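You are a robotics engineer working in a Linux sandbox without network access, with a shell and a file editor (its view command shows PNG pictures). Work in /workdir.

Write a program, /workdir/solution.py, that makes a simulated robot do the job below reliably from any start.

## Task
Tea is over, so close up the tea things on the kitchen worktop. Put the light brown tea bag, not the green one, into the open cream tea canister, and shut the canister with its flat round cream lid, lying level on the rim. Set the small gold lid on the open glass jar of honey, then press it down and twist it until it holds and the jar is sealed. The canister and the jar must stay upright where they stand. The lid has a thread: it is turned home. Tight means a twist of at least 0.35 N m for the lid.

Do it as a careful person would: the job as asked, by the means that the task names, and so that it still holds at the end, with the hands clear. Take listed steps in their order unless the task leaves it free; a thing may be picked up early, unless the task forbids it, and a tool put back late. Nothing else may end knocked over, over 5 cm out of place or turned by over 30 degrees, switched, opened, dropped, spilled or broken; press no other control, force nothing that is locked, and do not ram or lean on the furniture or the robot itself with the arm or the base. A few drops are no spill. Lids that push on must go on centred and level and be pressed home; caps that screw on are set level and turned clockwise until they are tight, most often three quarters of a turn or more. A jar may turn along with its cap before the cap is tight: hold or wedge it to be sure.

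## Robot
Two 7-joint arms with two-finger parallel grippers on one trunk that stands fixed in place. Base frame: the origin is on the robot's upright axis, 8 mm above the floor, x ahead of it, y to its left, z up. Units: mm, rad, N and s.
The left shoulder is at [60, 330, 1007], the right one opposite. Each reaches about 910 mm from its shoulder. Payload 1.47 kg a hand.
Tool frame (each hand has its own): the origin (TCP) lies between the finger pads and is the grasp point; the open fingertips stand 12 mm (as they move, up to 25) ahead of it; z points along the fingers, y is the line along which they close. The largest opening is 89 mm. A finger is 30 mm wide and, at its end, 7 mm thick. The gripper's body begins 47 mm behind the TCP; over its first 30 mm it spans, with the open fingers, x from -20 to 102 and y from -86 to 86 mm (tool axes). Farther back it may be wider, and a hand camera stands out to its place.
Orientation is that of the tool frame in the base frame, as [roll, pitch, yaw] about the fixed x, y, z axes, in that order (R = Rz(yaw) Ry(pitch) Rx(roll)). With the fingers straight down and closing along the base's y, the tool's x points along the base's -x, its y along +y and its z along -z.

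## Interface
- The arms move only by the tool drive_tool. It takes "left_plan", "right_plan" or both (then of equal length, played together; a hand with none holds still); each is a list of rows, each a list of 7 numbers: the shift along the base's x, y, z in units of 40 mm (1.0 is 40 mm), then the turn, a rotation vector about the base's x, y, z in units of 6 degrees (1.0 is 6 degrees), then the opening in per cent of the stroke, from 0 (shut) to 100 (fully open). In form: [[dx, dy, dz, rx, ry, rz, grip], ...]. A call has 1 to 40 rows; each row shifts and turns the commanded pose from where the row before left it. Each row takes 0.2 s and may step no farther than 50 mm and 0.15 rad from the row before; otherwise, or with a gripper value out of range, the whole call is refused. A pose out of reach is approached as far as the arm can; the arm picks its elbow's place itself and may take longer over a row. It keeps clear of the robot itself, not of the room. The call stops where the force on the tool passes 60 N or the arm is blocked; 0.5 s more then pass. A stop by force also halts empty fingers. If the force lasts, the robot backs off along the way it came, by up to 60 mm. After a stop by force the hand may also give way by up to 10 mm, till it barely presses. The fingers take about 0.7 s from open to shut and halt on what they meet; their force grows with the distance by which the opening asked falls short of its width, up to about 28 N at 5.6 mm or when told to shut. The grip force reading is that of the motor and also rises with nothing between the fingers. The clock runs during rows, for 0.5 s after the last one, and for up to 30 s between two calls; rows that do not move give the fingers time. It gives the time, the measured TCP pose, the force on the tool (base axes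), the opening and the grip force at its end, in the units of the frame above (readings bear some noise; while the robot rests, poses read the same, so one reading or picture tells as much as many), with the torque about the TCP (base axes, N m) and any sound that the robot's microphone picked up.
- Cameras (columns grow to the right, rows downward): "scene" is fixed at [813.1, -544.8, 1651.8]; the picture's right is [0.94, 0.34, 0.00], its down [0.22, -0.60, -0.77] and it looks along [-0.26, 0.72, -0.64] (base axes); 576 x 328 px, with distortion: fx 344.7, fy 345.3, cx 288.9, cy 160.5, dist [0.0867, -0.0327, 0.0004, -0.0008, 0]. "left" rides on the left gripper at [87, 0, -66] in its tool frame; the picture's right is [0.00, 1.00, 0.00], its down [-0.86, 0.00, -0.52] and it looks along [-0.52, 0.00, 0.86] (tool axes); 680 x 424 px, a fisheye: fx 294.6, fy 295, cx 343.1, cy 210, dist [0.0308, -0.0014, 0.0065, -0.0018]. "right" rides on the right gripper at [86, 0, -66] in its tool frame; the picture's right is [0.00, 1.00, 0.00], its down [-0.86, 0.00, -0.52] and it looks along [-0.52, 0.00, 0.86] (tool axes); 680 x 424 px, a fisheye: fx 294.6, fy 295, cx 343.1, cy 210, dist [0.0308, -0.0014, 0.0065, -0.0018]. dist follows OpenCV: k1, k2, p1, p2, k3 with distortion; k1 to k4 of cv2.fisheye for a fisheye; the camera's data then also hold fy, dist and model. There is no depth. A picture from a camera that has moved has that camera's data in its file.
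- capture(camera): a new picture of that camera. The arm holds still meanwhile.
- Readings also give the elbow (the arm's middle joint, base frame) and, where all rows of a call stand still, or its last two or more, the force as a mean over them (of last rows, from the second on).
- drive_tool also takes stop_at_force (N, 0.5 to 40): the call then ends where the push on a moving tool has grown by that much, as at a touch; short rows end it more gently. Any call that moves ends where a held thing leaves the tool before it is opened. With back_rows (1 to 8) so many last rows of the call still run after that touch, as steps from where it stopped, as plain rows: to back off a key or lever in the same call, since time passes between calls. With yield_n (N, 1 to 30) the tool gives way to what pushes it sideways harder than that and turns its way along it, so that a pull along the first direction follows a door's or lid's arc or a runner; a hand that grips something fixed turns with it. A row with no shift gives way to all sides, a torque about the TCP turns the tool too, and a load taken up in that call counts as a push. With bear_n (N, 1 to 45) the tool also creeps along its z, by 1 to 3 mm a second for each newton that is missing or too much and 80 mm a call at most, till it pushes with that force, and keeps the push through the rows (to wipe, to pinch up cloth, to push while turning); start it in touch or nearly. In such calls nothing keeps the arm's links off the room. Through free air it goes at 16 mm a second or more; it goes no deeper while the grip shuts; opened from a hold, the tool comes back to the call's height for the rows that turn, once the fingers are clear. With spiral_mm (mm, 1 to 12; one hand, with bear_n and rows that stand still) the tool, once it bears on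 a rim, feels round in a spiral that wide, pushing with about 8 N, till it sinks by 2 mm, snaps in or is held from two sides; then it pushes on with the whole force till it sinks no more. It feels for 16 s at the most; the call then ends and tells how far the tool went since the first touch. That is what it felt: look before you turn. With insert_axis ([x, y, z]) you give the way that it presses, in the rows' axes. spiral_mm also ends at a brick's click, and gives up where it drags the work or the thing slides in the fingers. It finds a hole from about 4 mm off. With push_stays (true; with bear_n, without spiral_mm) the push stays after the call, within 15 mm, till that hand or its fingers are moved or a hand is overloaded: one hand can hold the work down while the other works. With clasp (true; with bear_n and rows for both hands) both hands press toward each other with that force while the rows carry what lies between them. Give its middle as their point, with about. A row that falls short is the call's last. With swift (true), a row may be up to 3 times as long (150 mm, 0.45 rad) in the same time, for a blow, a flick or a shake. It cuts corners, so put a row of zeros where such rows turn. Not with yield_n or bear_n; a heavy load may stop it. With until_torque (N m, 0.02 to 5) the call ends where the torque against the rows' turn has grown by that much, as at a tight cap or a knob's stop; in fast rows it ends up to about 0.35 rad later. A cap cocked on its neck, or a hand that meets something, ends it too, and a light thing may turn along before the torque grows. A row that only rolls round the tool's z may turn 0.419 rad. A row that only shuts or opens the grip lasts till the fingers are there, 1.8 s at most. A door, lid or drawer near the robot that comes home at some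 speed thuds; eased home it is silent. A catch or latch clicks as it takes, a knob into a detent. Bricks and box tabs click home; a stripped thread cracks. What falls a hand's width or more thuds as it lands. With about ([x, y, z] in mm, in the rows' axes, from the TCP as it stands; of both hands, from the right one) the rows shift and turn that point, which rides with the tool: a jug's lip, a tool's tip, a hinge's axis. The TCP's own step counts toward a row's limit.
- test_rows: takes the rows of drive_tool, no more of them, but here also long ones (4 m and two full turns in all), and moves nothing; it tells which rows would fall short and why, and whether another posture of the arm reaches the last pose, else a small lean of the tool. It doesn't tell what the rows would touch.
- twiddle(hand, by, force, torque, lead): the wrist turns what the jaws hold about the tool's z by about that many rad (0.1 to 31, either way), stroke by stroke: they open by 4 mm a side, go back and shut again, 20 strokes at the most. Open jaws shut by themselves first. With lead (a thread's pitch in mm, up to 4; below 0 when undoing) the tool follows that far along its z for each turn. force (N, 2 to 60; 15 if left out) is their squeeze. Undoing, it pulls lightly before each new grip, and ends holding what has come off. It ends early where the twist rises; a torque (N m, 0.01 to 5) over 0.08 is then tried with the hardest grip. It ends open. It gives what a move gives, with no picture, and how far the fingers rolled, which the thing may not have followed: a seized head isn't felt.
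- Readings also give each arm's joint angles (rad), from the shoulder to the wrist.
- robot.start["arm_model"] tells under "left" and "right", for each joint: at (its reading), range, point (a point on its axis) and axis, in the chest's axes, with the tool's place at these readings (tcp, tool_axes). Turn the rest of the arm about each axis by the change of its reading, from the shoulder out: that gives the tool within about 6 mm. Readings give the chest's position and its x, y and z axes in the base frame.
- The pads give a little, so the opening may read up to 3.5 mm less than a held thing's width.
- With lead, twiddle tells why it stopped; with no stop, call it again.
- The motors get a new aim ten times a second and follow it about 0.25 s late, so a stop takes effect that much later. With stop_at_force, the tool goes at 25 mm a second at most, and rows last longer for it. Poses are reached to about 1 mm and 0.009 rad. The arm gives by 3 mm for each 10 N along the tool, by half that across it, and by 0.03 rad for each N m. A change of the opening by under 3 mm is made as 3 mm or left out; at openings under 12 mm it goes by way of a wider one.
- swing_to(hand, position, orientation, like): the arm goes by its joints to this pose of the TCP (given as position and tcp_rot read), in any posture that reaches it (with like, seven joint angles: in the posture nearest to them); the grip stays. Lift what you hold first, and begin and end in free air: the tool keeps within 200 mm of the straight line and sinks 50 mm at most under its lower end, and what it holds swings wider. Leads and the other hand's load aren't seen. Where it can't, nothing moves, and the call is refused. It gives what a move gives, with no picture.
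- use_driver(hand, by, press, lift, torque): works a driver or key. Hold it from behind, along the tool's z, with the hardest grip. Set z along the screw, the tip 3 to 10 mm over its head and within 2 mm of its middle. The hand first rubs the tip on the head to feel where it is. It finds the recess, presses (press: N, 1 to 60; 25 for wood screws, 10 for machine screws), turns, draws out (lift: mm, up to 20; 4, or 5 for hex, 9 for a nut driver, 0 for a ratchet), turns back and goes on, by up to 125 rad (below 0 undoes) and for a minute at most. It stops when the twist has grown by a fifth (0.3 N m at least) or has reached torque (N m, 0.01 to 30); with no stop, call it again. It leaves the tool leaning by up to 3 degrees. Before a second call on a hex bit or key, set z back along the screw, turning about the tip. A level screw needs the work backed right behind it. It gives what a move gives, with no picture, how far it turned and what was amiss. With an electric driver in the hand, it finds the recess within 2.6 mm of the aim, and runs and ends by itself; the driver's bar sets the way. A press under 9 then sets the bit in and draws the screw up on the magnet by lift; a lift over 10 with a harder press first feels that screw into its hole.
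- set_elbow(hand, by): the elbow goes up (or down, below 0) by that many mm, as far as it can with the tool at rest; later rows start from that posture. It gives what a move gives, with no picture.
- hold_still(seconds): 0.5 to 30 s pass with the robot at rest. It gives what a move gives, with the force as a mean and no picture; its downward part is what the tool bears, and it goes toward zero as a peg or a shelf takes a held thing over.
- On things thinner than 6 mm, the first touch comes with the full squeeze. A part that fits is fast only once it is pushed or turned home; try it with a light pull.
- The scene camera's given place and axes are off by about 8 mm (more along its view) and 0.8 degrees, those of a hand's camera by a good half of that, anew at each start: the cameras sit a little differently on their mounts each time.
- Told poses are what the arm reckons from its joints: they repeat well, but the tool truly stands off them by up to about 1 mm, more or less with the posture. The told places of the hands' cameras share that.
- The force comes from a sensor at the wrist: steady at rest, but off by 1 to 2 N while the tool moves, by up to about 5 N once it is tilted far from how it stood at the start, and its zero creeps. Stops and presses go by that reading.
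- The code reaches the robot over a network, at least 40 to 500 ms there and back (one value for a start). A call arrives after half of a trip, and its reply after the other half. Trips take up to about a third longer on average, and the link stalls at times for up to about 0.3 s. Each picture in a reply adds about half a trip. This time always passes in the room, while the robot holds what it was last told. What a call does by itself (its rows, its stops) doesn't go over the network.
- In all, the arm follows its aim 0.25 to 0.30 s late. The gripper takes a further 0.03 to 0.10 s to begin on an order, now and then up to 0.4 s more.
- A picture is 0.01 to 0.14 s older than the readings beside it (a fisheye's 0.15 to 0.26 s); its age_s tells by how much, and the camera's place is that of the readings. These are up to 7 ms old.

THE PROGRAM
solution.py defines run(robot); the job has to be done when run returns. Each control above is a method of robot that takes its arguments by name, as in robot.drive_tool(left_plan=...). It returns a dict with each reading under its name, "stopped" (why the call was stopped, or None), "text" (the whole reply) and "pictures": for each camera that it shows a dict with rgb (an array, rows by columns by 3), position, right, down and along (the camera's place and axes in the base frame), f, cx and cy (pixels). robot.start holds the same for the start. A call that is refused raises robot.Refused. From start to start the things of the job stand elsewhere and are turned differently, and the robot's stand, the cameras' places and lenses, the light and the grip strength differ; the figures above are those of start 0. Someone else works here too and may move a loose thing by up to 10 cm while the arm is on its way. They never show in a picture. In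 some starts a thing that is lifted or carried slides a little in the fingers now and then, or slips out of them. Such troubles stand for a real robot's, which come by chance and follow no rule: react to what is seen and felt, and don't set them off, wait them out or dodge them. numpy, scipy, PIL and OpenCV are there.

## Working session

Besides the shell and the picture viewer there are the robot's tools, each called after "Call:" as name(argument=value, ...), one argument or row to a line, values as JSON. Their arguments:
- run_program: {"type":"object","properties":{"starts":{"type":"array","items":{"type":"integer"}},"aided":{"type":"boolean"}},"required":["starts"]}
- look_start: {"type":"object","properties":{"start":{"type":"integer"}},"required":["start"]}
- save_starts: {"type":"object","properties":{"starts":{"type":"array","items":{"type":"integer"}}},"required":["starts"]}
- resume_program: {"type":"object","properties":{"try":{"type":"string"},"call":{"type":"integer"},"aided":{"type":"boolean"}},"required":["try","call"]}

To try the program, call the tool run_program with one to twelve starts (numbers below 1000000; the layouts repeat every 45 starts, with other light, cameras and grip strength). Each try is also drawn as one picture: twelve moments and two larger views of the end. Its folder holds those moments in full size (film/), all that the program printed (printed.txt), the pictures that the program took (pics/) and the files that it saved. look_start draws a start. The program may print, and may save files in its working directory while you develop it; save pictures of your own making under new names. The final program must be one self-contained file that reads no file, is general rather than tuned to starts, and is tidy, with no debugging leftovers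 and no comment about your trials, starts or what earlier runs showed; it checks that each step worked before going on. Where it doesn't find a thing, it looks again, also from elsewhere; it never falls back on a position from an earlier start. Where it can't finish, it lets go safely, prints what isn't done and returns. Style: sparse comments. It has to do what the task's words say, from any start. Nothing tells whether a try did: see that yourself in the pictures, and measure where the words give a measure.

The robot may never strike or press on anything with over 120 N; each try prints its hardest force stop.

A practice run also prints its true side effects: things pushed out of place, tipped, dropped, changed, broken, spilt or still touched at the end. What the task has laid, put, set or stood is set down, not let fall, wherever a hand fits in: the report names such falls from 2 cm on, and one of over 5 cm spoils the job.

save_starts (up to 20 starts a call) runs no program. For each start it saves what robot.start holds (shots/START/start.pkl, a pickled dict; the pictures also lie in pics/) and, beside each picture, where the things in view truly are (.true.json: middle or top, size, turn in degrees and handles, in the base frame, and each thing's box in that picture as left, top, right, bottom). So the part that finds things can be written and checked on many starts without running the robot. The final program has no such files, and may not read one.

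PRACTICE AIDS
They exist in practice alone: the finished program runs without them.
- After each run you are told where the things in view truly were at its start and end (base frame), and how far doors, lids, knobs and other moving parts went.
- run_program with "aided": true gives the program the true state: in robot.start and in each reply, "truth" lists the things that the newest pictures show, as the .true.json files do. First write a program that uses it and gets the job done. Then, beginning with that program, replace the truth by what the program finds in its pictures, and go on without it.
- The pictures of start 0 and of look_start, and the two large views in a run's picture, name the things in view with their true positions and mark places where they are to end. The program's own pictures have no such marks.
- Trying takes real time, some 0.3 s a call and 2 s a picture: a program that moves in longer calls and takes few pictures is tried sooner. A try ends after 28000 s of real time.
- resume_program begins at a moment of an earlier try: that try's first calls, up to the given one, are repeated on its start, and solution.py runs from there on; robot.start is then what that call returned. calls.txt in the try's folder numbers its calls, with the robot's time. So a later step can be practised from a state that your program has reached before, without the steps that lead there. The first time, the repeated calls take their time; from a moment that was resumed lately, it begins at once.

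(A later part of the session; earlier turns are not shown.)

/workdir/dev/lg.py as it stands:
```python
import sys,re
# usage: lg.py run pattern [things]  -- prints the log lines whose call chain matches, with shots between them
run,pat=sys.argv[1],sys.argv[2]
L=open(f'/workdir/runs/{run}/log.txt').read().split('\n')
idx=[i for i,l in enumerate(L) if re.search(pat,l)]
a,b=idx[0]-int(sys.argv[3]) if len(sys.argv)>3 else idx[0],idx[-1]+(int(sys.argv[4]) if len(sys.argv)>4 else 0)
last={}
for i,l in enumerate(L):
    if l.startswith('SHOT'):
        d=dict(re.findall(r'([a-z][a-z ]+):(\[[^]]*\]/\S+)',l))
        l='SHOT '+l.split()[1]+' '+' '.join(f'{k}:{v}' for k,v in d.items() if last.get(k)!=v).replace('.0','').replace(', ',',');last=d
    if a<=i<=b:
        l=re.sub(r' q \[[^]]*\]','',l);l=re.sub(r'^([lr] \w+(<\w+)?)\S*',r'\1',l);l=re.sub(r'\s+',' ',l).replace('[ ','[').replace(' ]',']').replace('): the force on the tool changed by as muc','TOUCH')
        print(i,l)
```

Call:
resume_program(
  try="040_start124",
  call=67,
  aided=true,
)

```text
start 124: the program ran to its end; ended at 212 s after 97 calls; force stops 0; side effects: none; picture: runs/044_start124/film.png
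truly, at the start (base frame, mm): breakfast tea bag middle [621.0, 138.0, 927.0], turned -35.0 degrees; tea canister middle [802.0, 174.0, 991.0], turned 6.0 degrees; tea canister lid middle [689.0, 292.0, 937.0], turned 6.0 degrees; clover honey jar middle [795.0, -145.0, 980.0], turned -30.0 degrees
truly, at the end (base frame, mm): tea canister middle [825.0, 174.0, 991.0], turned 13.0 degrees; tea canister lid middle [951.0, 267.0, 932.0], turned -1.0 degrees; clover honey jar middle [795.0, -145.0, 980.0], turned -30.0 degrees
truly, parts that move: cutlery unit right drawer slides from 0 (shut) to 417 (open) mm: 0 at the start, 0 to 0 on the way, 0 at the end; kettle lid turns from 0 (shut) to 82 (open) degrees: -0 at the start, -0 to -0 on the way, -0 at the end; kettle switch turns from 0 (shut) to 14 (open) degrees: -0 at the start, -0 to -0 on the way, 0 at the end
0 24.5 in o27.5 r47.6 h7.1 t0 | push o24.5 r44.5 h6.9 t0 | j o0.0 r62.7 h17.2 t0 |
0 24.5 in o28.8 r48.8 h7.0 t0 | push o24.8 r44.7 h7.1 t0 | j o21.6 r44.4 h10.6 t2 | up o18.4 r42.3 h62.6 t25 |
2 25.5 in o28.8 r48.4 h8.4 t4 | push o25.9 r43.4 h8.3 t4 | j o21.6 r44.0 h13.5 t7 | up o0.0 r39.6 h74.0 t0 |
2 25.5 in o28.8 r60.4 h9.9 t0 | push o25.6 r60.4 h11.0 t0 | j o0.0 r56.7 h19.2 t0 |
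0 23.5 in o29.2 r64.7 h6.7 t0 | push o23.6 r64.4 h7.6 t0 | j o0.0 r57.8 h15.1 t0 |
```

```bash
cd /workdir/dev && ls && wc -l vision.py motion.py job.py debug.py && cat build.sh && cat job.py
```

```text
build.sh
c2.py
callno.py
cam.py
common.py
crops.py
data.py
debug.py
exp_jar2.py
flips.py
job.py
job_old.py
job_v24.py
job_v28.py
l.sh
lg.py
lib0.py
lst.py
mont.py
motion.py
motion_v28.py
mounts.pkl
mounts2.pkl
mounts_true.pkl
o.png
reach.py
s.sh
show.sh
sol.py
summ.py
t.py
t_detect.py
t_finger.py
t_pinch.py
t_plan.py
v0.py
vision.py
vision_old.py
x1.py
x2.py
x3.py
  314 vision.py
  152 motion.py
  612 job.py
   63 debug.py
 1141 total
cd /workdir/dev; if [ "$1" = final ]; then cat vision.py motion.py job.py > ../solution.py; else cat vision.py motion.py job.py debug.py $1 > ../solution.py; fi; cat vision.py motion.py job.py > sol.py; python3 -c "import sol"
cd /workdir; python3 -c "import solution" && echo built; python3 -m pyflakes dev/sol.py 2>/dev/null


# ---------------------------------------------------------------- the job

TIGHT, FIRM = 0.35, 0.44  # N m: the twist that the gold lid needs, and that which it is given
LID_SEAT, CAP_SEAT = 127, 101  # height of a lid's foot over its vessel's when it is home
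LID_PITCH, LID_DROOP, DIP = 36.5, 13, 9
LOOKOUTS = (0, 30), (-45, 30), (-20, 55), (-65, 45), (35, 40)  # heading and lean

# How a held thing can shift: its pivot, the spread of its shifts and tilts, and guesses (forward, across, up, droop).
PLAY_IN_HAND = {
    BAG: ((0, 0, 4), (3, 0.3, 0.3, 0.1, 0.5), ((0, -7, 7), (0,), (0,), (0,))),
    LID: ((-44, 0, 8), (0.7, 3, 0.5, 0.5, 3), ((0,), (0, -8, 8), (0,), range(-8, 21, 4))),
    CAP: ((0, 0, 8), (2, 0.2, 2, 0.1, 0.3), ((0, -5, 5), (0,), (0, -4, 4, 8), (0,))),
}


def pinch_pose(point, heading, lean, opening):
    """The pose whose pads close on the upright through a point, with the fingers' lowest corner at its height."""
    tool, inset = attitude(heading, lean), min(13, 0.45 * lean)
    return point - tool @ (-inset, 0, fingertip(opening)) + (16 - inset) * np.sin(np.radians(lean)) * UP, tool


def flange_pose(point, tool, opening):
    """The pose that has the lower fingertip's pad at a point, for jaws that close up and down."""
    return point - tool @ (0, -np.sign(tool[2, 1]) * opening / 2, fingertip(opening)), tool


class Job:
    def __init__(self, robot):
        self.arms = [Arm(robot, "left"), Arm(robot, "right")]
        self.troubles = Trouble, robot.Refused, ValueError, cv2.error
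        self.foot, self.yaw, self.views = {}, {}, {}
        self.level = self.arms[0].shoulder[2]
        self.held = None  # the held thing's foot and axes in the tool frame
        self.taken_from = {}  # for an arm that holds something: its pose and opening at the pick
        self.empty_hue, self.high_side = None, ZERO
        self.turned, self.twist, self.wring_offsets = 0, 0, [12, 15, 18]

    @property
    def crossing(self):
        return self.level + 210

    def arm_for(self, *names):
        """The arm nearer to these things; the other makes way."""
        arm, other = sorted(self.arms, key=lambda arm: max(apart(self.foot[name], arm.shoulder) for name in names))
        self.withdraw(other)
        return arm

    def withdraw(self, arm):
        if np.linalg.norm(arm.tcp - arm.lookout()[0]) > 5:
            arm.travel(*arm.lookout(), self.crossing)

    def accomplish(self, step, worked):
        for _ in range(4):
            self.guarded(step)
            if self.guarded(worked):
                return True
        return False

    def guarded(self, action):
        try:
            return action()
        except self.troubles as trouble:
            print("Trouble:", trouble)
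            self.let_go()

    def let_go(self):
        """Sets down what is held where it was taken, and takes the hands away."""
        for arm in self.arms:
            with suppress(*self.troubles):
                if arm in self.taken_from:
                    tcp, tool, opening = self.taken_from[arm]
                    arm.travel(tcp + 35 * UP, tool, self.crossing, step=15)
                    arm.touch(34, 5)
                    self.release(arm, opening)
                    arm.drive(-25 * arm.tool[:, 2], step=5)
            with suppress(*self.troubles):
                self.withdraw(arm)

    def release(self, arm, opening):
        arm.jaws(opening)
        del self.taken_from[arm]

    # ---- finding things

    def find_things(self):
        pairs = []
        for arm in self.arms:
            arm.swing(*arm.lookout(15))
            shots = []
            for heading, arm.grip in ((15, 89), (-15, 89), (0, 40)):
                arm.move(*arm.lookout(heading))
                shots.append(arm.shot())
            arm.mount = calibrate(shots)
            pairs.append([View(*shot, arm.mount) for shot in shots[:2]])
        self.level = worktop_height(pairs) + 1
        self.survey([CANISTER, LID, BAG, JAR, CAP], sum(pairs, []))
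        self.level = np.median([foot[2] for foot in self.foot.values()])

    def survey(self, names, views):
        """Finds things anywhere in reach, looking from more and more places."""
        def missing():
            return [name for name in names if not any(
                some and self.note(some, name, (600, 0, self.level), 750) for some in (views, views[-1:]))]

        names = missing()
        for (heading, lean), arm in product(LOOKOUTS, self.arms[::-1]):
            if names:
                arm.grip = 89
                arm.travel(*arm.lookout(max(heading, -40) if arm.side == "left" else heading, lean), self.crossing)
                views = views + [arm.look()]
                self.withdraw(arm)
                names = missing()
        if names:
            raise Trouble("cannot find the " + " and the ".join(names))

    def note(self, views, name, centre, reach):
        """Records where the pictures show a thing. Returns whether they do."""
        if name == BAG and reach > 300:
            if CANISTER not in self.foot or LID not in self.foot:
                return False
            centre, reach = self.foot[CANISTER], 300
        found = detect(views, name, np.array(centre, float), reach)
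        if name == BAG:
            found = [f for f in found if self.brownness(views, f[1]) > 0.02]
            found.sort(key=lambda f: -self.brownness(views, f[1]) if f[0] > 0.55 else 1)
        if found:
            self.foot[name], self.yaw[name], self.views[name] = *found[0][1:], views
        return bool(found)

    def brownness(self, views, foot):
        """How much redder and darker than the cream lid a tea bag is; the green one is neither."""
        pairs = [(view.tint(foot + 6 * UP, 12), view.tint(self.foot[LID] + 26 * UP, 26)) for view in views]
        bag, lid = max(pairs, key=lambda pair: pair[0][2] * pair[1][2] - pair[0][1] - pair[1][1])
        return (bag[0] - lid[0]) @ (1, -1.3, 0)

    def views_of(self, arm, point, back=45, tool=None):
        """Two pictures from over a point, the last with the camera right above it."""
        heading, views = arm.heading(point), []
        if tool is None:
            arm.grip = 89
        for aside in (-70, 0):
            tcp = (point + spin(heading) @ (-back, aside, 0)) * FLAT + self.crossing * UP
            tools = [attitude(heading, lean) for lean in range(35, 71, 5)] if tool is None else [tool]
            while arm.slack(tcp, tools[-1]) < 10:
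                tcp = tcp - 10 * ahead(heading)
            arm.travel(tcp, next(t for t in tools if arm.slack(tcp, t) >= 10), self.crossing)
            views.append(arm.look())
        return views

    def find(self, arm, name, tool=None):
        """Locates a thing from close by. A hand that holds something keeps the given tool axes."""
        for back, reach in ((45, 130), (130, 300), (45, 130), (45, 130)):
            last = self.foot[name] * FLAT + self.level * UP
            if not self.note(self.views_of(arm, last, back, tool), name, last, reach):
                if reach == 300 and tool is None:
                    self.survey([name], [])
            elif tool is not None or reach == 130 and apart(last, self.foot[name]) < 110:
                return self.foot[name]
        raise Trouble(f"cannot find the {name}")

    def still_there(self, name, view):
        foot, yaw, shares = refine(self.views[name] + [view], name, self.foot[name], self.yaw[name])
        if shares[-1] < 0.8 * LEAST_SHARE[name] or apart(foot, self.foot[name]) > 3:
            return False
        self.foot[name], self.yaw[name] = foot, yaw
        return True

    # ---- choosing and making grips

    def room(self, arm, pose, opening, ignore):
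        """The least of a pose's margins: to the things around it and to the end of the arm's reach."""
        spheres = hand_spheres(*pose, opening)
        gaps = [gap_to_tube(spheres, foot, *SIZE[name]) for name, foot in self.foot.items() if name not in ignore]
        return min(arm.slack(*pose), arm.slack(pose[0] * FLAT + self.crossing * UP, pose[1]), *gaps)

    def least_lean(self, arm, point, start):
        """The steepest way, from start on, in which the fingers reach down to a point."""
        return next((lean for lean in range(start, 65, 2)
                     if self.room(arm, pinch_pose(point, arm.heading(point), lean, 50), 50, SIZE) > 10), 65)

    def reach_for(self, arm, name, opening, choose):
        """Brings the open hand just over the pose that choose() gives, starting over if the thing seems moved."""
        seen_at = ZERO
        for _ in range(4):
            found_again = apart(seen_at, self.find(arm, name)) < 3
            seen_at, (tcp, tool) = self.foot[name], choose()
            arm.grip = opening
            arm.travel(tcp + 45 * UP, tool, self.crossing)
            if self.still_there(name, arm.look()) or found_again:
                tcp = tcp + self.foot[name] - seen_at
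                if not arm.drive(tcp + 8 * UP - arm.tcp, step=5, stop_at_force=6):
                    arm.move(tcp + 6 * UP, tool, exact=True)
                    if self.still_there(name, arm.look()) or found_again:
                        return tcp
        raise Trouble(f"cannot get at the {name}")

    def pick(self, arm, name, opening, squeeze, headings, leans):
        """Takes a flat thing by its sides and lifts it."""
        def choose():
            own = arm.heading(self.foot[name])
            poses = [(pinch_pose(self.foot[name], h, lean, opening), 0.05 * abs(h - own) + 0.1 * lean)
                     for h in headings() for lean in leans if abs(h - own) < 80]
            return max(poses, key=lambda p: min(self.room(arm, p[0], opening, [name]), 15) - p[1] / 4)[0]

        tcp = self.reach_for(arm, name, opening, choose)
        if not arm.touch(22):
            raise Trouble(f"found no ground beside the {name}")
        foot = self.foot[name] + (arm.tcp - tcp) * UP
        arm.drive(2.8 * UP)
        self.taken_from[arm] = arm.tcp, arm.tool, opening
        arm.jaws(squeeze)
        self.held = (foot - arm.tcp) @ arm.tool * (1, 0, 1), arm.tool.T @ facing(arm.tool)
        arm.move(arm.tcp + 30 * UP, step=8)

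    def pinch_lid(self, arm):
        """The cream lid is wider than the jaws open, so they take its flange from above and below."""
        def choose():
            foot, own, options = self.foot[LID], arm.heading(self.foot[LID]), []
            for turn, roll in product(range(-70, 71, 10), (-90, 90)):
                way = ahead(own + turn)
                tcp, tool = flange_pose(foot - 60 * way + 5.8 * UP, attitude(own + turn, 90 - LID_PITCH, roll), 28)
                room = min(*(self.room(arm, (tcp + d * way, tool), 28, [LID]) for d in (0, 30)),
                           apart(foot + 16 * way, self.foot[CANISTER]) - 94)
                options.append((min(room, 15) - 0.03 * abs(turn) - 0.001 * roll, tcp, tool))
            return max(options, key=lambda option: option[0])[1:]

        tcp = self.reach_for(arm, LID, 28, choose)
        way, across = facing(arm.tool)[:, 0], (self.foot[LID] - arm.tcp) @ arm.tool[:, 0]
        if not arm.touch(8.5, 2):
            arm.move(tcp + 0.5 * UP, exact=True)
        arm.drive(20 * way, step=3, stop_at_force=12)
        if not 13 < arm.jaws(0) < 25:
            arm.jaws(28)
            arm.drive(-20 * way, step=5)
            raise Trouble("the jaws missed the cream lid")
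        self.taken_from[arm] = arm.tcp, arm.tool, 28
        arm.move(arm.tcp + 30 * UP + 9 * way, step=2)
        arm.move(arm.tcp * FLAT + self.crossing * UP, step=15)
        axes = facing(arm.tool) @ spin(LID_DROOP, (0, 1, 0))
        foot = axes @ (44, 0, -8) + across * arm.tool[:, 0] - flange_pose(ZERO, arm.tool, arm.opening)[0]
        self.held = foot @ arm.tool, arm.tool.T @ axes
        self.check_hold(arm, LID, arm.look())

    # ---- carrying

    def check_hold(self, arm, name, view):
        """Updates from a picture how the held thing sits in the fingers."""
        if arm.opening < 8:
            del self.taken_from[arm]
            raise Trouble(f"the {name} slipped out of the fingers")
        pivot, spread, guesses = PLAY_IN_HAND[name]
        foot, axes = arm.tcp + arm.tool @ self.held[0], arm.tool @ self.held[1]
        about, fits = foot + axes @ pivot, []
        for *shift, droop in product(*guesses):
            turn, shift = spin(droop, axes[:, 1]), axes @ shift
            guess = about + shift + turn @ (foot - about)
            fits.append(fit_tilted([view], name, guess, turn @ axes, about + shift, spread))
        foot, axes, share = max(fits, key=lambda f: f[2] - 0.006 * np.linalg.norm(f[0] - foot))
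        if share > 0.5:
            self.held = (foot - arm.tcp) @ arm.tool, arm.tool.T @ axes

    def over(self, arm, vessel, forward, height, tilt):
        """The pose that has the held thing's foot at this place from a vessel's mouth, its far side tilted down."""
        heading = arm.heading(self.foot[vessel])
        tool = spin(heading) @ spin(tilt, (0, 1, 0)) @ self.held[1].T
        return self.foot[vessel] + spin(heading) @ (forward, 0, SIZE[vessel][1] + height) - tool @ self.held[0], tool

    def bring(self, arm, name, vessel, *place):
        """Carries the held thing to a place over a vessel, until a picture from there confirms both."""
        found_again = False
        for _ in range(5):
            arm.travel(*self.over(arm, vessel, *place), self.crossing, step=18, rate=5)
            view, seen_at = arm.look(), self.foot[vessel]
            self.check_hold(arm, name, view)
            if not (self.still_there(vessel, view) or found_again):
                found_again = apart(self.find(arm, vessel, arm.tool), seen_at) < 3
            elif np.linalg.norm(self.over(arm, vessel, *place)[0] - arm.tcp) < 6:
                return
        raise Trouble(f"cannot get the {name} over the {vessel}")

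    def ease_on(self, arm, vessel, forward, height, tilt):
        """Dips a tilted lid's far edge past the rim, draws it against the rim, which centres it, and rights it."""
        arm.move(*self.over(arm, vessel, forward, 22, DIP), step=15, rate=4)
        arm.move(*self.over(arm, vessel, forward, 11, DIP), exact=True, step=6)
< truncated lines 336-359 >
...urns how far above it they first touched."""
        arm.move(tcp + 16 * UP, tool)
        free = arm.force
        if not arm.touch(26, 3):
            raise Trouble("the fingers found no lid")
        height = arm.tcp[2] - tcp[2]
        if force:
            arm.drive(rest=19, bear_n=force, insert_axis=[0, 0, -1])
            arm.unload(free)
        arm.move(tcp + 16 * UP, tool)
        return height

    # ---- tea bag

    def put_in_tea_bag(self):
        arm = self.arm_for(BAG, CANISTER)
        if self.empty_hue is None:
            self.empty_hue = self.look_into_canister()
        self.pick(arm, BAG, 62, 38, lambda: self.yaw[BAG] + np.arange(-270, 181, 90), range(30, 61, 5))
        tilt = lean_of(arm.tool) - self.least_lean(arm, self.foot[CANISTER] + 135 * UP, 30)
        self.bring(arm, BAG, CANISTER, 0, 35, tilt)
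        for height in range(-22, 30, 2):
            tcp, tool = self.over(arm, CANISTER, 0, height, tilt)
            if gap_to_tube(hand_spheres(tcp, tool, 49), self.foot[CANISTER], 49, 135, 44) > 5:
                break
        above = self.over(arm, CANISTER, 0, 30, tilt)
        arm.move(*above)
        arm.drive(tcp - arm.tcp, step=3, stop_at_force=3)
        self.release(arm, 49)
        arm.move(*above, step=8)
        arm.jaws(70)

    def look_into_canister(self):
        self.find(self.arm_for(BAG, CANISTER), CANISTER)
        return floor_hue(self.views[CANISTER][-1], self.foot[CANISTER])

    def tea_bag_is_in(self):
        """Whether the canister's floor shows a square, or a new patch of colour as from a bag that leans."""
        if self.empty_hue is None:
            return False
        patch = np.ptp(np.percentile(self.look_into_canister() - self.empty_hue, (20, 92)))
        floor = self.foot[CANISTER] + 3 * UP
        squares = candidates(self.views[CANISTER][-1:], BAG, floor, 20, 1.5)
        if patch > 0.08 or any(score > 0.62 and apart(foot, floor) < 22 for score, foot, _ in squares):
            del self.foot[BAG]
        return BAG not in self.foot

    # ---- cream lid

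    def lay_on_cream_lid(self):
        arm = self.arm_for(LID, CANISTER)
        self.pinch_lid(arm)
        for _ in range(3):
            self.bring(arm, LID, CANISTER, -3, 45, DIP)
            self.ease_on(arm, CANISTER, -3.5, 3.5, 3)
            arm.touch(10, 2)
            if (arm.tcp + arm.tool @ self.held[0] - self.foot[CANISTER])[2] < SIZE[CANISTER][1] - 1.8:
                break
        self.roll_off_rim(arm)

    def roll_off_rim(self, arm):
        """Tips the jaws as they open: the lower finger lies on the rim, and a plain pull would drag the canister."""
        (way, across, _), tool, opening = facing(arm.tool).T, arm.tool, arm.opening
        tip = arm.tcp - flange_pose(ZERO, tool, opening)[0]
        del self.taken_from[arm]
        for share in np.linspace(0, 1, 7)[1:]:
            arm.grip = opening + share * (44 - opening)
            tipped = spin(share * (lean_of(tool) - 35), across) @ tool
            arm.move(*flange_pose(tip - share ** 2 * (3 * way + 2 * UP), tipped, arm.grip), rate=3)
        arm.drive(-25 * way, step=4)

    def cream_lid_is_on(self):
        return self.is_on(LID, CANISTER, LID_SEAT + 3)

    def press_cream_lid(self):
        arm = self.arm_for(CANISTER)
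        if self.high_side.any():
            self.nudge_cream_lid(arm)
        arm.jaws(0)
        tcp, tool = self.fingertips_on(arm, self.top_when_home(LID, CANISTER, LID_SEAT) + 20 * self.high_side)
        arm.travel(tcp + 25 * UP, tool, self.crossing)
        self.push_down(arm, tcp, tool, 45)

    def nudge_cream_lid(self, arm):
        """Pushes a lid that hangs on the rim inward from its high side."""
        lid, way = self.foot[LID], self.high_side
        tcp, tool = self.fingertips_on(arm, lid * FLAT + 50 * way + (self.foot[CANISTER][2] + 140) * UP)
        while gap_to_tube(hand_spheres(tcp, tool, 0), lid, 49, 26) < 6:
            tcp = tcp + way
        arm.jaws(0)
        arm.travel(tcp, tool, self.crossing, step=10)
        arm.drive(-13 * way, step=1, stop_at_force=5)
        arm.move(tcp, step=5)
        if not self.cream_lid_is_on():
            raise Trouble("the cream lid is no longer on the canister")

    def top_when_home(self, name, vessel, seat):
        return self.foot[name] * FLAT + (self.foot[vessel][2] + seat + SIZE[name][1]) * UP

    def feel_lid(self, name, vessel, seat):
        """How far a lid stands proud of its seat at three spots, and the directions of these from its middle."""
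        arm, top = self.arm_for(vessel), self.top_when_home(name, vessel, seat)
        spots = np.array([ahead(arm.heading(top) + a) for a in (180, 60, -60)])
        tcp, tool = self.fingertips_on(arm, top)
        arm.jaws(0)
        arm.travel(tcp + 25 * UP, tool, self.crossing)
        return [self.push_down(arm, tcp + 0.55 * SIZE[name][0] * spot, tool) for spot in spots], spots

    def cream_lid_is_home(self):
        heights, spots = self.feel_lid(LID, CANISTER, LID_SEAT)
        self.high_side = unit(heights @ spots) if np.ptp(heights) > 1.8 else ZERO
        return np.ptp(heights) <= 1.8 and np.mean(heights) < 3

    # ---- gold lid

    def set_on_gold_lid(self):
        arm = self.arm_for(JAR, CAP)
        lean = self.least_lean(arm, self.find(arm, JAR) + 113 * UP, 15) + DIP
        self.pick(arm, CAP, 70, 0, lambda: range(-150, 151, 10), range(min(lean, 64), 65, 4))
        self.bring(arm, CAP, JAR, -65, 25, 0)
        if abs(arm.opening - 57) > 4:
            raise Trouble("the gold lid sits badly in the fingers")
        self.ease_on(arm, JAR, 3.5, -5, 0)
        arm.touch(12, 5)
        if arm.tcp[2] > self.over(arm, JAR, 0, -5, 0)[0][2]:
            arm.drive(rest=2, bear_n=8, spiral_mm=4, insert_axis=[0, 0, -1])
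        if arm.tcp[2] > self.over(arm, JAR, 0, -4.5, 0)[0][2]:
            raise Trouble("the gold lid does not go over the jar's neck")
        self.release(arm, 70)
        arm.move(arm.tcp + 30 * UP, step=8)

    def gold_lid_is_on(self):
        if not self.is_on(CAP, JAR, CAP_SEAT + 3):
            return False
        self.foot[JAR] = self.foot[CAP] * FLAT + self.foot[JAR] * UP
        return True

    def best_stroke(self, arm, leans, holder):
        """The merit of the best clockwise stroke on the gold lid, with its lean and its headings, from and to."""
        def margin(heading, lean, lift):
            pose = pinch_pose(self.foot[JAR] + (CAP_SEAT + 3.5 + lift) * UP, heading, lean, 57)
            return min(self.room(arm, pose, 68, [JAR, CAP]), gap_between(hand_spheres(*pose, 68), holder), 22)

        own, best = arm.heading(self.foot[JAR]), (-999, None)
        headings = own + np.arange(75, -76, -5)
        for lean in leans:
            margins = [margin(heading, lean, 0) for heading in headings]
            for first, last in combinations(range(len(headings)), 2):
                start, end, least = headings[first], headings[last], min(margins[first:last + 1])
                merit = start - end + least - 0.3 * abs(lean - 15) - 0.2 * abs((start + end) / 2 - own)
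                if 4 <= last - first <= 11 and least > 7 and merit > best[0]:
                    if min(margin(start, lean, lift) for lift in (25, 50, 90)) > 7:
                        best = merit, (lean, start, end)
        return best

    def plan_hold(self, arm, other):
        """The other hand's pose on the jar and the stroke that stays clear of it; None if it cannot reach."""
        jar, best = self.foot[JAR], (-999, None)
        for turn, (height, lean) in product(range(-40, 41, 10), ((66, 73), (46, 69))):
            way, tool = ahead(other.heading(jar) + turn), attitude(other.heading(jar) + turn, lean)
            short = max(10, -other.slack(jar + height * UP, tool) / np.cos(np.radians(turn)))
            tcp = jar + height * UP - short * way
            if short < 37 and self.room(other, (tcp - 65 * way, tool), 89, [JAR, CAP]) > 15:
                merit, stroke = self.best_stroke(arm, range(5, 76, 10), hand_spheres(tcp, tool, 66))
                best = max(best, (merit - 0.3 * abs(turn) - 3 * short, (tcp, tool, stroke)), key=lambda b: b[0])
        return best[1]

    def tighten_gold_lid(self):
        arm = self.arm_for(JAR)
        other = self.arms[arm is self.arms[0]]
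        plan = self.plan_hold(arm, other)
        if plan is None:
            return self.tighten_one_handed(arm, other)
        tcp, tool, stroke = plan
        behind = tcp - 65 * facing(tool)[:, 0]
        self.withdraw(arm)
        other.grip = 89
        other.travel(behind, tool, self.crossing + 10, step=25)
        try:
            self.sight_jar(arm, stroke)
            other.drive(tcp - other.tcp, step=5, stop_at_force=6)
            if apart(tcp, other.tcp) > 5:
                raise Trouble("the other hand does not get to the jar")
            if apart(tcp, self.foot[JAR]) > 20:  # mere fingertips squeeze the jar away unless its lid is held
                self.screw(arm, stroke, 450, 13, other)
            elif abs(other.jaws(0) - 66) < 6:
                self.screw(arm, stroke, 450, 8)
            else:
                raise Trouble("the other hand missed the jar")
        finally:
            arm.travel(*arm.lookout(), self.crossing + 40)
            other.jaws(89)
            other.move(behind, tool, step=15)

    def sight_jar(self, arm, stroke):
        """The jar's foot, from a picture of the gold lid on it, taken just over the start of the stroke."""
        (lean, start, _), arm.grip = stroke, 68
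        above = pinch_pose(self.foot[JAR] + 145 * UP, start, lean, 57)
        arm.travel(*above, self.crossing + 40 if apart(above[0], arm.tcp) > 10 else 0, step=25)
        foot, _, shares = refine([arm.look()], CAP, self.foot[JAR] + (CAP_SEAT + 1.5) * UP, 0, 2)
        if shares[0] < 0.5:
            raise Trouble("the jar has moved")
        self.foot[CAP], self.foot[JAR] = foot, foot * FLAT + self.foot[JAR] * UP
        return self.foot[JAR]

    def screw(self, arm, stroke, angle, push, helper=None):
        """Presses and turns the gold lid, stroke by stroke, until it is firm or has turned by this angle."""
        (lean, start, end), limit = stroke, self.turned + angle
        axis = self.sight_jar(arm, stroke) + (CAP_SEAT + 3.5) * UP
        tcp, tool = pinch_pose(axis, start, lean, 57)
        try:
            while self.turned < limit - 5 and self.twist < FIRM:
                arm.move(tcp, tool, exact=True, step=8)
                twist = self.make_stroke(arm, axis, min(start - end, limit - self.turned), push, helper)
                self.twist = max(self.twist, twist)
                self.turned += max(5, turn_between(arm.tool, tool)[2])
                arm.move(arm.tcp * FLAT + tcp * UP, exact=True)
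                arm.drive(turn=turn_between(arm.tool, tool) * UP, about=axis)
        finally:
            arm.jaws(68)
            arm.move(tcp, tool)
            arm.move(tcp + 40 * UP, step=10)

    def make_stroke(self, arm, axis, angle, push, helper):
        """One clockwise stroke, which goes on in small steps if it is stopped early. Returns the twist at its end."""
        tool, free, idle = arm.tool, arm.force, arm.twist(axis)
        if abs(arm.jaws(0) - 57) > 4:
            raise Trouble("the fingers missed the gold lid")
        arm.press(push, free)
        if helper:
            helper.jaws(50)
        for _ in range(2):
            if arm.drive(ZERO, -angle / 2 * UP, axis, rate=2.5 if self.turned + angle < 225 else 0.8, until_torque=0.2):
                break
        for _ in range(int(min(angle, 20) - turn_between(arm.tool, tool)[2])):
            strain = (arm.force - arm.tool @ tool.T @ free - push * UP) * (UP if helper else 1)
            arm.drive((0.4 * strain).clip(-8, 8), -UP, axis, rest=2)
            if arm.twist(axis) - idle > FIRM + 0.08:
                break
        arm.drive(rest=2)
        loaded = arm.twist(axis)
        if helper:
            helper.jaws(76)
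        arm.unload(free)
        arm.jaws(68)
        return loaded - arm.twist(axis)

    def tighten_one_handed(self, arm, other):
        """Pressing keeps the jar still only while the lid runs down its thread, so the last twist is wrung on."""
        stroke = self.best_stroke(arm, [15], hand_spheres(other.tcp, other.tool, 89))[1]
        if stroke is None:
            raise Trouble("the jar stands too far off for one hand")
        if self.turned < 270:
            self.screw(arm, stroke, 290 - self.turned, 16)
        while self.twist < FIRM and self.wring_offsets and self.gold_lid_is_on():
            self.twist = max(self.twist, self.wring(arm, self.sight_jar(arm, stroke), self.wring_offsets.pop(0)))

    def wring(self, arm, jar, offset):
        """Shuts one finger on the lid and one on the jar, off their axis. Returns the twist between them."""
        axes = spin(arm.heading(jar))
        tool = axes @ spin(-28, (1, 0, 0)) @ attitude(0, 0)
        on_jar = axes @ (-offset, np.sqrt(SIZE[JAR][0] ** 2 - offset ** 2), 73)
        on_lid = axes @ (-offset, -np.sqrt(SIZE[CAP][0] ** 2 - offset ** 2), 115)
        width = (on_lid - on_jar) @ tool[:, 1]
        tcp, arm.grip = jar + on_jar - tool @ (15, -width / 2, fingertip(width)), width + 12
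        arm.move(tcp + 50 * UP, tool)
        if arm.drive(tcp - arm.tcp, step=5, stop_at_force=6):
            raise Trouble("the hand does not get down beside the jar")
        arm.move(tcp, tool, exact=True)
        free, squeeze = arm.force, 0
        arm.jaws(width + 3)
        for arm.grip, shift in ((width - 8, (0, 0, -6)), (width - 16, (0, 0, -8)), (width - 16, (-7, 0, -2))):
            arm.drive(axes @ shift, step=2, rest=3)
            squeeze = max(squeeze, arm.squeeze)
            if arm.squeeze < 5:
                break
        arm.unload(free)
        arm.jaws(width + 14)
        arm.move(tcp + 50 * UP, step=10)
        return 0.9 * squeeze * (offset - 1.5) / 1000

    def jar_is_sealed(self):
        if not self.gold_lid_is_on() or self.twist < TIGHT:
            return False
        heights, _ = self.feel_lid(CAP, JAR, CAP_SEAT)
        return np.ptp(heights) < 1.5 and np.mean(heights) < 3


def run(robot):
    job = Job(robot)
    steps = [("find the tea things", job.find_things, lambda: len(job.foot) == len(SIZE)),
             ("put the tea bag into the canister", job.put_in_tea_bag, job.tea_bag_is_in),
             ("lay the cream lid on the canister", job.lay_on_cream_lid, job.cream_lid_is_on),
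             ("press the cream lid home", job.press_cream_lid, job.cream_lid_is_home),
             ("set the gold lid on the honey jar", job.set_on_gold_lid, job.gold_lid_is_on),
             ("screw the gold lid tight", job.tighten_gold_lid, job.jar_is_sealed)]
    while steps and job.accomplish(*steps[0][1:]):
        del steps[0]
    job.let_go()
    if steps:
        print("Not done:", "; ".join(step[0] for step in steps))
    else:
        print(f"Done. The gold lid took a twist of {job.twist:.2f} N m.")
```

```bash
cd /workdir/dev && cat motion.py && cat debug.py && cat s.sh l.sh
```

```text
# ---------------------------------------------------------------- moving

def attitude(heading, lean, roll=0):
    """Tool axes with the fingers down, leant out along the heading; at roll 0 the camera is on the far side."""
    return spin(heading) @ spin(-lean, (0, 1, 0)) @ np.diag([1.0, -1.0, -1.0]) @ spin(roll)


def facing(tool):
    """Level axes whose x is the heading of the fingers."""
    return spin(np.degrees(np.arctan2(tool[1, 2], tool[0, 2])))


def lean_of(tool):
    return np.degrees(np.arccos(-tool[2, 2]))


def turn_between(axes, others):
    return Rotation.from_matrix(others @ axes.T).as_rotvec(degrees=True)


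def hand_spheres(tcp, tool, opening):
    """Centres and radii of spheres that cover a hand with its camera."""
    y, z = opening / 2, fingertip(opening)
    rods = [((x, y + 3.5, z - 4), (x, y + 3.5, z - 38), 4.5, 5) for x in (-12, 0, 12)]
    rods += [((x, y + 11, z - 46), (x, 20, -76), 8, 4) for x in (-9, 9)]
    rods += [((0, y + 7, z - 16), (0, y + 9, z - 42), 8, 3), ((0, y + 28, z - 64), (0, 40, -90), 15, 4),
             ((0, 10, -66), (0, 33, -66), 20, 2), ((0, 15, -108), (0, 12, -163), 40, 3),
             ((-40, 12, -100), (-40, 12, -105), 22, 1), ((0, 0, -190), (0, 0, -265), 44, 4),
             ((90, 0, -82), (90, 0, -82), 18, 1), ((75, 0, -92), (45, 0, -113), 13, 3)]
    centres = np.vstack([np.linspace(a, b, n) for a, b, _, n in rods])
    radii = np.concatenate([[radius] * n for _, _, radius, n in rods])
    return tcp + np.vstack([centres, centres * (1, -1, 1)]) @ tool.T, np.tile(radii, 2)


def gap_between(a, b):
    return (cdist(a[0], b[0]) - a[1][:, None] - b[1]).min()


def gap_to_tube(spheres, foot, outer, height, inner=0):
    centres, radii = spheres
    out = np.maximum(apart(centres, foot) - outer, inner - apart(centres, foot))
    return (np.hypot(out.clip(0), (centres[:, 2] - foot[2] - height).clip(0)) - radii).min()


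class Arm:
    def __init__(self, robot, side):
        self.robot, self.side, self.mount = robot, side, None
        self.shoulder = np.array([60.0, 330.0 if side == "left" else -330.0, 1007.0])
        self.read(robot.start)
        self.grip = self.opening

    def read(self, reply):
        value = {key[len(self.side) + 1:]: reply[key] for key in reply if key.startswith(self.side)}
        self.tcp = np.array(value["position"], float)
        self.tool = Rotation.from_euler("xyz", value["tcp_rot"]).as_matrix()
        self.force = np.array(value.get("mean force", value["ft_force"]), float)
        self.torque = np.array(value["ft_torque"], float)
        self.opening, self.squeeze = value["opening"], value["gripper_force"]

    def heading(self, point):
        return np.degrees(np.arctan2(*(point - self.shoulder)[1::-1]))

    def slack(self, tcp, tool):
        """How much farther the arm could stretch at this pose."""
        reach = tcp - 247 * tool[:, 2] - self.shoulder
        along = reach @ tool[:, 2]
        return 648 - np.hypot(along, np.sqrt(reach @ reach - along ** 2) - 76)

    def drive(self, shift=ZERO, turn=ZERO, about=None, step=40, rate=8, rest=0, **options):
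        """Shifts the tool and turns it about a point, by step mm and rate degrees a row. Returns why it stopped."""
        lever = ZERO if about is None else self.tcp - about
        count = int(np.ceil(np.clip(max(np.linalg.norm(shift) / step, np.linalg.norm(turn) / rate), 1, 40 - rest)))
        path = np.array([shift * f + spin(f, turn) @ lever for f in np.linspace(0, 1, count + 1)])
        rows = np.zeros((count + rest, 7))
        rows[:count, :3], rows[:count, 3:6], rows[:, 6] = np.diff(path, axis=0) / 40, turn / count / 6, self.grip / 0.89
        reply = self.robot.drive_tool(**{self.side + "_plan": rows.clip(None, 100).tolist()}, **options)
        self.read(reply)
        return reply["stopped"] or ""

    def move(self, tcp, tool=None, exact=False, **options):
        """Goes straight to a pose through free air."""
        tool = self.tool if tool is None else tool
        for _ in range(4):
            stopped = self.drive(tcp - self.tcp, turn_between(self.tool, tool), rest=1, **options)
            if stopped and "left the tool" not in stopped:
                raise Trouble(f"the {self.side} arm was stopped: {stopped}")
            if np.linalg.norm(tcp - self.tcp) < (0.7 if exact else 3):
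                return
        if np.linalg.norm(tcp - self.tcp) > 3:
            raise Trouble(f"the {self.side} arm does not reach")

    def swing(self, tcp, tool):
        """Goes by the joints into an easy posture; on a straight way out, the shoulder may wind up."""
        self.read(self.robot.swing_to(hand=self.side, position=tcp.tolist(), like=[0, 0, 0, 1.4, 0, 0.6, 0],
                                      orientation=Rotation.from_matrix(tool).as_euler("xyz").tolist()))

    def travel(self, tcp, tool, height, **options):
        """Goes to a pose, crossing over at no less than this height."""
        if self.tcp[2] > self.lookout()[0][2] - 5:
            with suppress(self.robot.Refused):
                self.swing((tcp - 40 * ahead(self.heading(tcp))) * FLAT + max(tcp[2], height + 40) * UP, tool)
        elif self.tcp[2] < height - 10:
            self.move(self.tcp * FLAT + height * UP, **options)
        if tcp[2] < height - 10:
            self.move(tcp * FLAT + height * UP, tool, **options)
        self.move(tcp, tool, **options)

    def jaws(self, opening):
        self.grip = opening
        self.drive(rest=2)
        return self.opening

    def touch(self, depth, force=2.5):
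        """Sinks until it is stopped twice at one height, by depth at the most. Returns whether it was."""
        lowest, stopped_at = self.tcp[2] - depth, np.inf
        for _ in range(6):
            if "force" in self.drive((lowest - self.tcp[2]) * UP, step=0.7, stop_at_force=force):
                if self.tcp[2] > stopped_at - 1:
                    return True
                stopped_at = self.tcp[2]
            elif self.tcp[2] < lowest + 2:
                break
        return stopped_at < lowest + 3

    def press(self, force, free):
        """Pushes straight down with this force; free is the force read with no contact."""
        for _ in range(14):
            strain = self.force - free - force * UP
            if strain[2] > -2 or "limit" in self.drive((strain / 2).clip(-7, 7), step=3, rest=2):
                return

    def unload(self, free):
        for _ in range(10):
            if self.force[2] - free[2] < 6:
                return
            self.drive(((self.force - free) * (0.5, 0.5, 0.7)).clip(-10, 10), step=5, rest=2)

    def twist(self, axis):
        """The torque on the tool about the upright through a point, anticlockwise from above."""
        return (self.torque + np.cross((self.tcp - axis) / 1000, self.force))[2]

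    def shot(self):
        return self.robot.capture(camera=self.side)["pictures"][self.side], self.tcp, self.tool, self.opening

    def look(self):
        return View(*self.shot(), self.mount)

    def lookout(self, heading=0, lean=50):
        """A pose high over the worktop, clear of all that stands on it."""
        return self.shoulder + 450 * ahead(heading) + 210 * UP, attitude(heading, lean)


# ======== development hooks
import pickle, sys, traceback
np.set_printoptions(precision=1, suppress=True, linewidth=220)
_N = {BAG: 'breakfast tea bag', CANISTER: 'tea canister', LID: 'tea canister lid', JAR: 'clover honey jar', CAP: 'lid'}
_T, _L, _S = {}, [], []
def _log(*a): _L.append(' '.join(str(x) for x in a))
def _true(name):
    t = _T.get(_N[name])
    return np.array(t['centre']) - SIZE[name][1] / 2 * UP if t else np.full(3, np.nan)
def _where(): return '<'.join(f'{f.name}' for f in traceback.extract_stack()[::-1] if f.name[0] not in '_<' and f.filename == traceback.extract_stack()[-1].filename)[:48]
_drive, _run, _note, _still, _refine, _tilted, _chk = Arm.drive, run, Job.note, Job.still_there, refine, fit_tilted, Job.check_hold
def _d(self, *a, **k):
    p = self.tcp; r = _drive(self, *a, **k)
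    _log(self.side[0], _where(), 'p', self.tcp, 'd', self.tcp - p, 'F', self.force, 'Tz %.2f' % self.torque[2], 'op', self.opening, 'G', self.squeeze, 'q', self.q, r[28:70]); return r
_read = Arm.read
def _r(self, reply): _read(self, reply); self.q = np.array(reply[self.side + '_joint angles'])
def _shot(self):
    r = self.robot.capture(camera=self.side)
    for t in r.get('truth', []): _T[t['name']] = t
    c = dict(r['pictures'][self.side]); c.pop('rgb')
    _S.append(dict(tag=_where(), side=self.side, p=self.tcp, R=self.tool, opening=self.opening, cam=c, truth=dict(_T), mount=self.mount, foot=dict(_J[0].foot)))
    _log('SHOT', len(_S) - 1, *[f"{n}:{_T[_N[n]]['centre']}/{_T[_N[n]]['yaw']}/{_T[_N[n]]['tilt']}" for n in _N if _N[n] in _T])
    return r['pictures'][self.side], self.tcp, self.tool, self.opening
def _n(self, views, name, *a):
    r = _note(self, views, name, *a); _log('NOTE', name, r, self.foot.get(name), 'err', self.foot[name] - _true(name) if r else ''); return r
def _ref(*a):
    r = _refine(*a); _last[:] = r[2]; return r
def _til(*a):
    r = _tilted(*a); _last.append(r[2]); return r
def _s(self, name, view):
    r = _still(self, name, view); _log('STILL', name, r, ['%.2f' % s for s in _last], 'err', self.foot[name] - _true(name)); return r
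def _c(self, arm, name, view):
    _last.clear(); h = self.held; _chk(self, arm, name, view); r = self.held; ax = arm.tool @ r[1]
    _log('HELD', name, r[0], 'from', h[0], 'share %.2f' % max(_last), 'tilt %.1f' % np.degrees(np.arcsin(-ax[2, 0])), _T.get(_N[name], {}).get('tilt'), 'err', (arm.tcp + arm.tool @ r[0] + SIZE[name][1] / 2 * (ax[:, 2] - UP) - _true(name)) @ facing(arm.tool))
def _wrap(name, show):
    f = getattr(Job, name)
    def g(self, *a):
        r = f(self, *a); _log('CALL', name, show(self, a, r)); return r
    setattr(Job, name, g)
_wrap('feel_lid', lambda s, a, r: np.array(r[0]))
_wrap('plan_hold', lambda s, a, r: r and (r[0] - s.foot[JAR], np.array(r[2]), a[0].side))
_wrap('look_into_canister', lambda s, a, r: s.empty_hue is not None and '%.3f' % np.ptp(np.percentile(r - s.empty_hue, (20, 92))))
_wrap('release', lambda s, a, r: [(a[0].tcp - s.over(a[0], v, 0, 0, 0)[0]) @ facing(a[0].tool) for v in (JAR,) if apart(a[0].tcp, s.foot[v]) < 50])
for _k in 'tea_bag_is_in cream_lid_is_on cream_lid_is_home gold_lid_is_on jar_is_sealed'.split(): _wrap(_k, lambda s, a, r: r)
_wrap('make_stroke', lambda s, a, r: '%.0f:%.0f' % (s.turned, 100 * r))
_wrap('wring', lambda s, a, r: '%s:%.0f' % (a[2], 100 * r))
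_wrap('sight_jar', lambda s, a, r: (r - _true(JAR), _last))
_init, _J, _last = Job.__init__, [], []
def _in(self, robot): _init(self, robot); _J[:] = [self]
Arm.drive, Arm.read, Arm.shot, Job.note, Job.still_there, refine, fit_tilted, Job.check_hold, Job.__init__ = _d, _r, _shot, _n, _s, _ref, _til, _c, _in
_print = print
def print(*a): _print(*a); _log('PRINT', *a)
def run(robot):
    try:
        _run(robot)
    except Exception:
        print(traceback.format_exc()[-900:])
    finally:
        open('log.txt', 'w').write('\n'.join(_L)); pickle.dump(_S, open('meta.pkl', 'wb'))
    for a in _J[0].arms:
        a.move(a.shoulder + [400, 0, 250], attitude(0, 30)); a.move(a.shoulder + [280, 0, 250], attitude(0, -15))
python3 /workdir/dev/summ.py $1 | sed -E 's/plan [^|]*\| //g; s/Done. The gold lid took a twist of//; s/Trouble: //g; s/hue \S+ \| //; s/ \| /|/g'
# l.sh run from to
python3 /workdir/dev/lg.py $1 . 2>/dev/null | awk -v a=$2 -v b=$3 '$1>=a && $1<=b' | sed -E 's/ Tz \S+//; s/: the force on.*/T/; s/<(lay|set)_on\w+//; /SHOT [0-9]+ ?$/d' | if [ "$4" = p ]; then sed -E 's/ d \[[^]]*\]//'; else sed -E 's/ p \[[^]]*\]//'; fi | cut -c1-160
```

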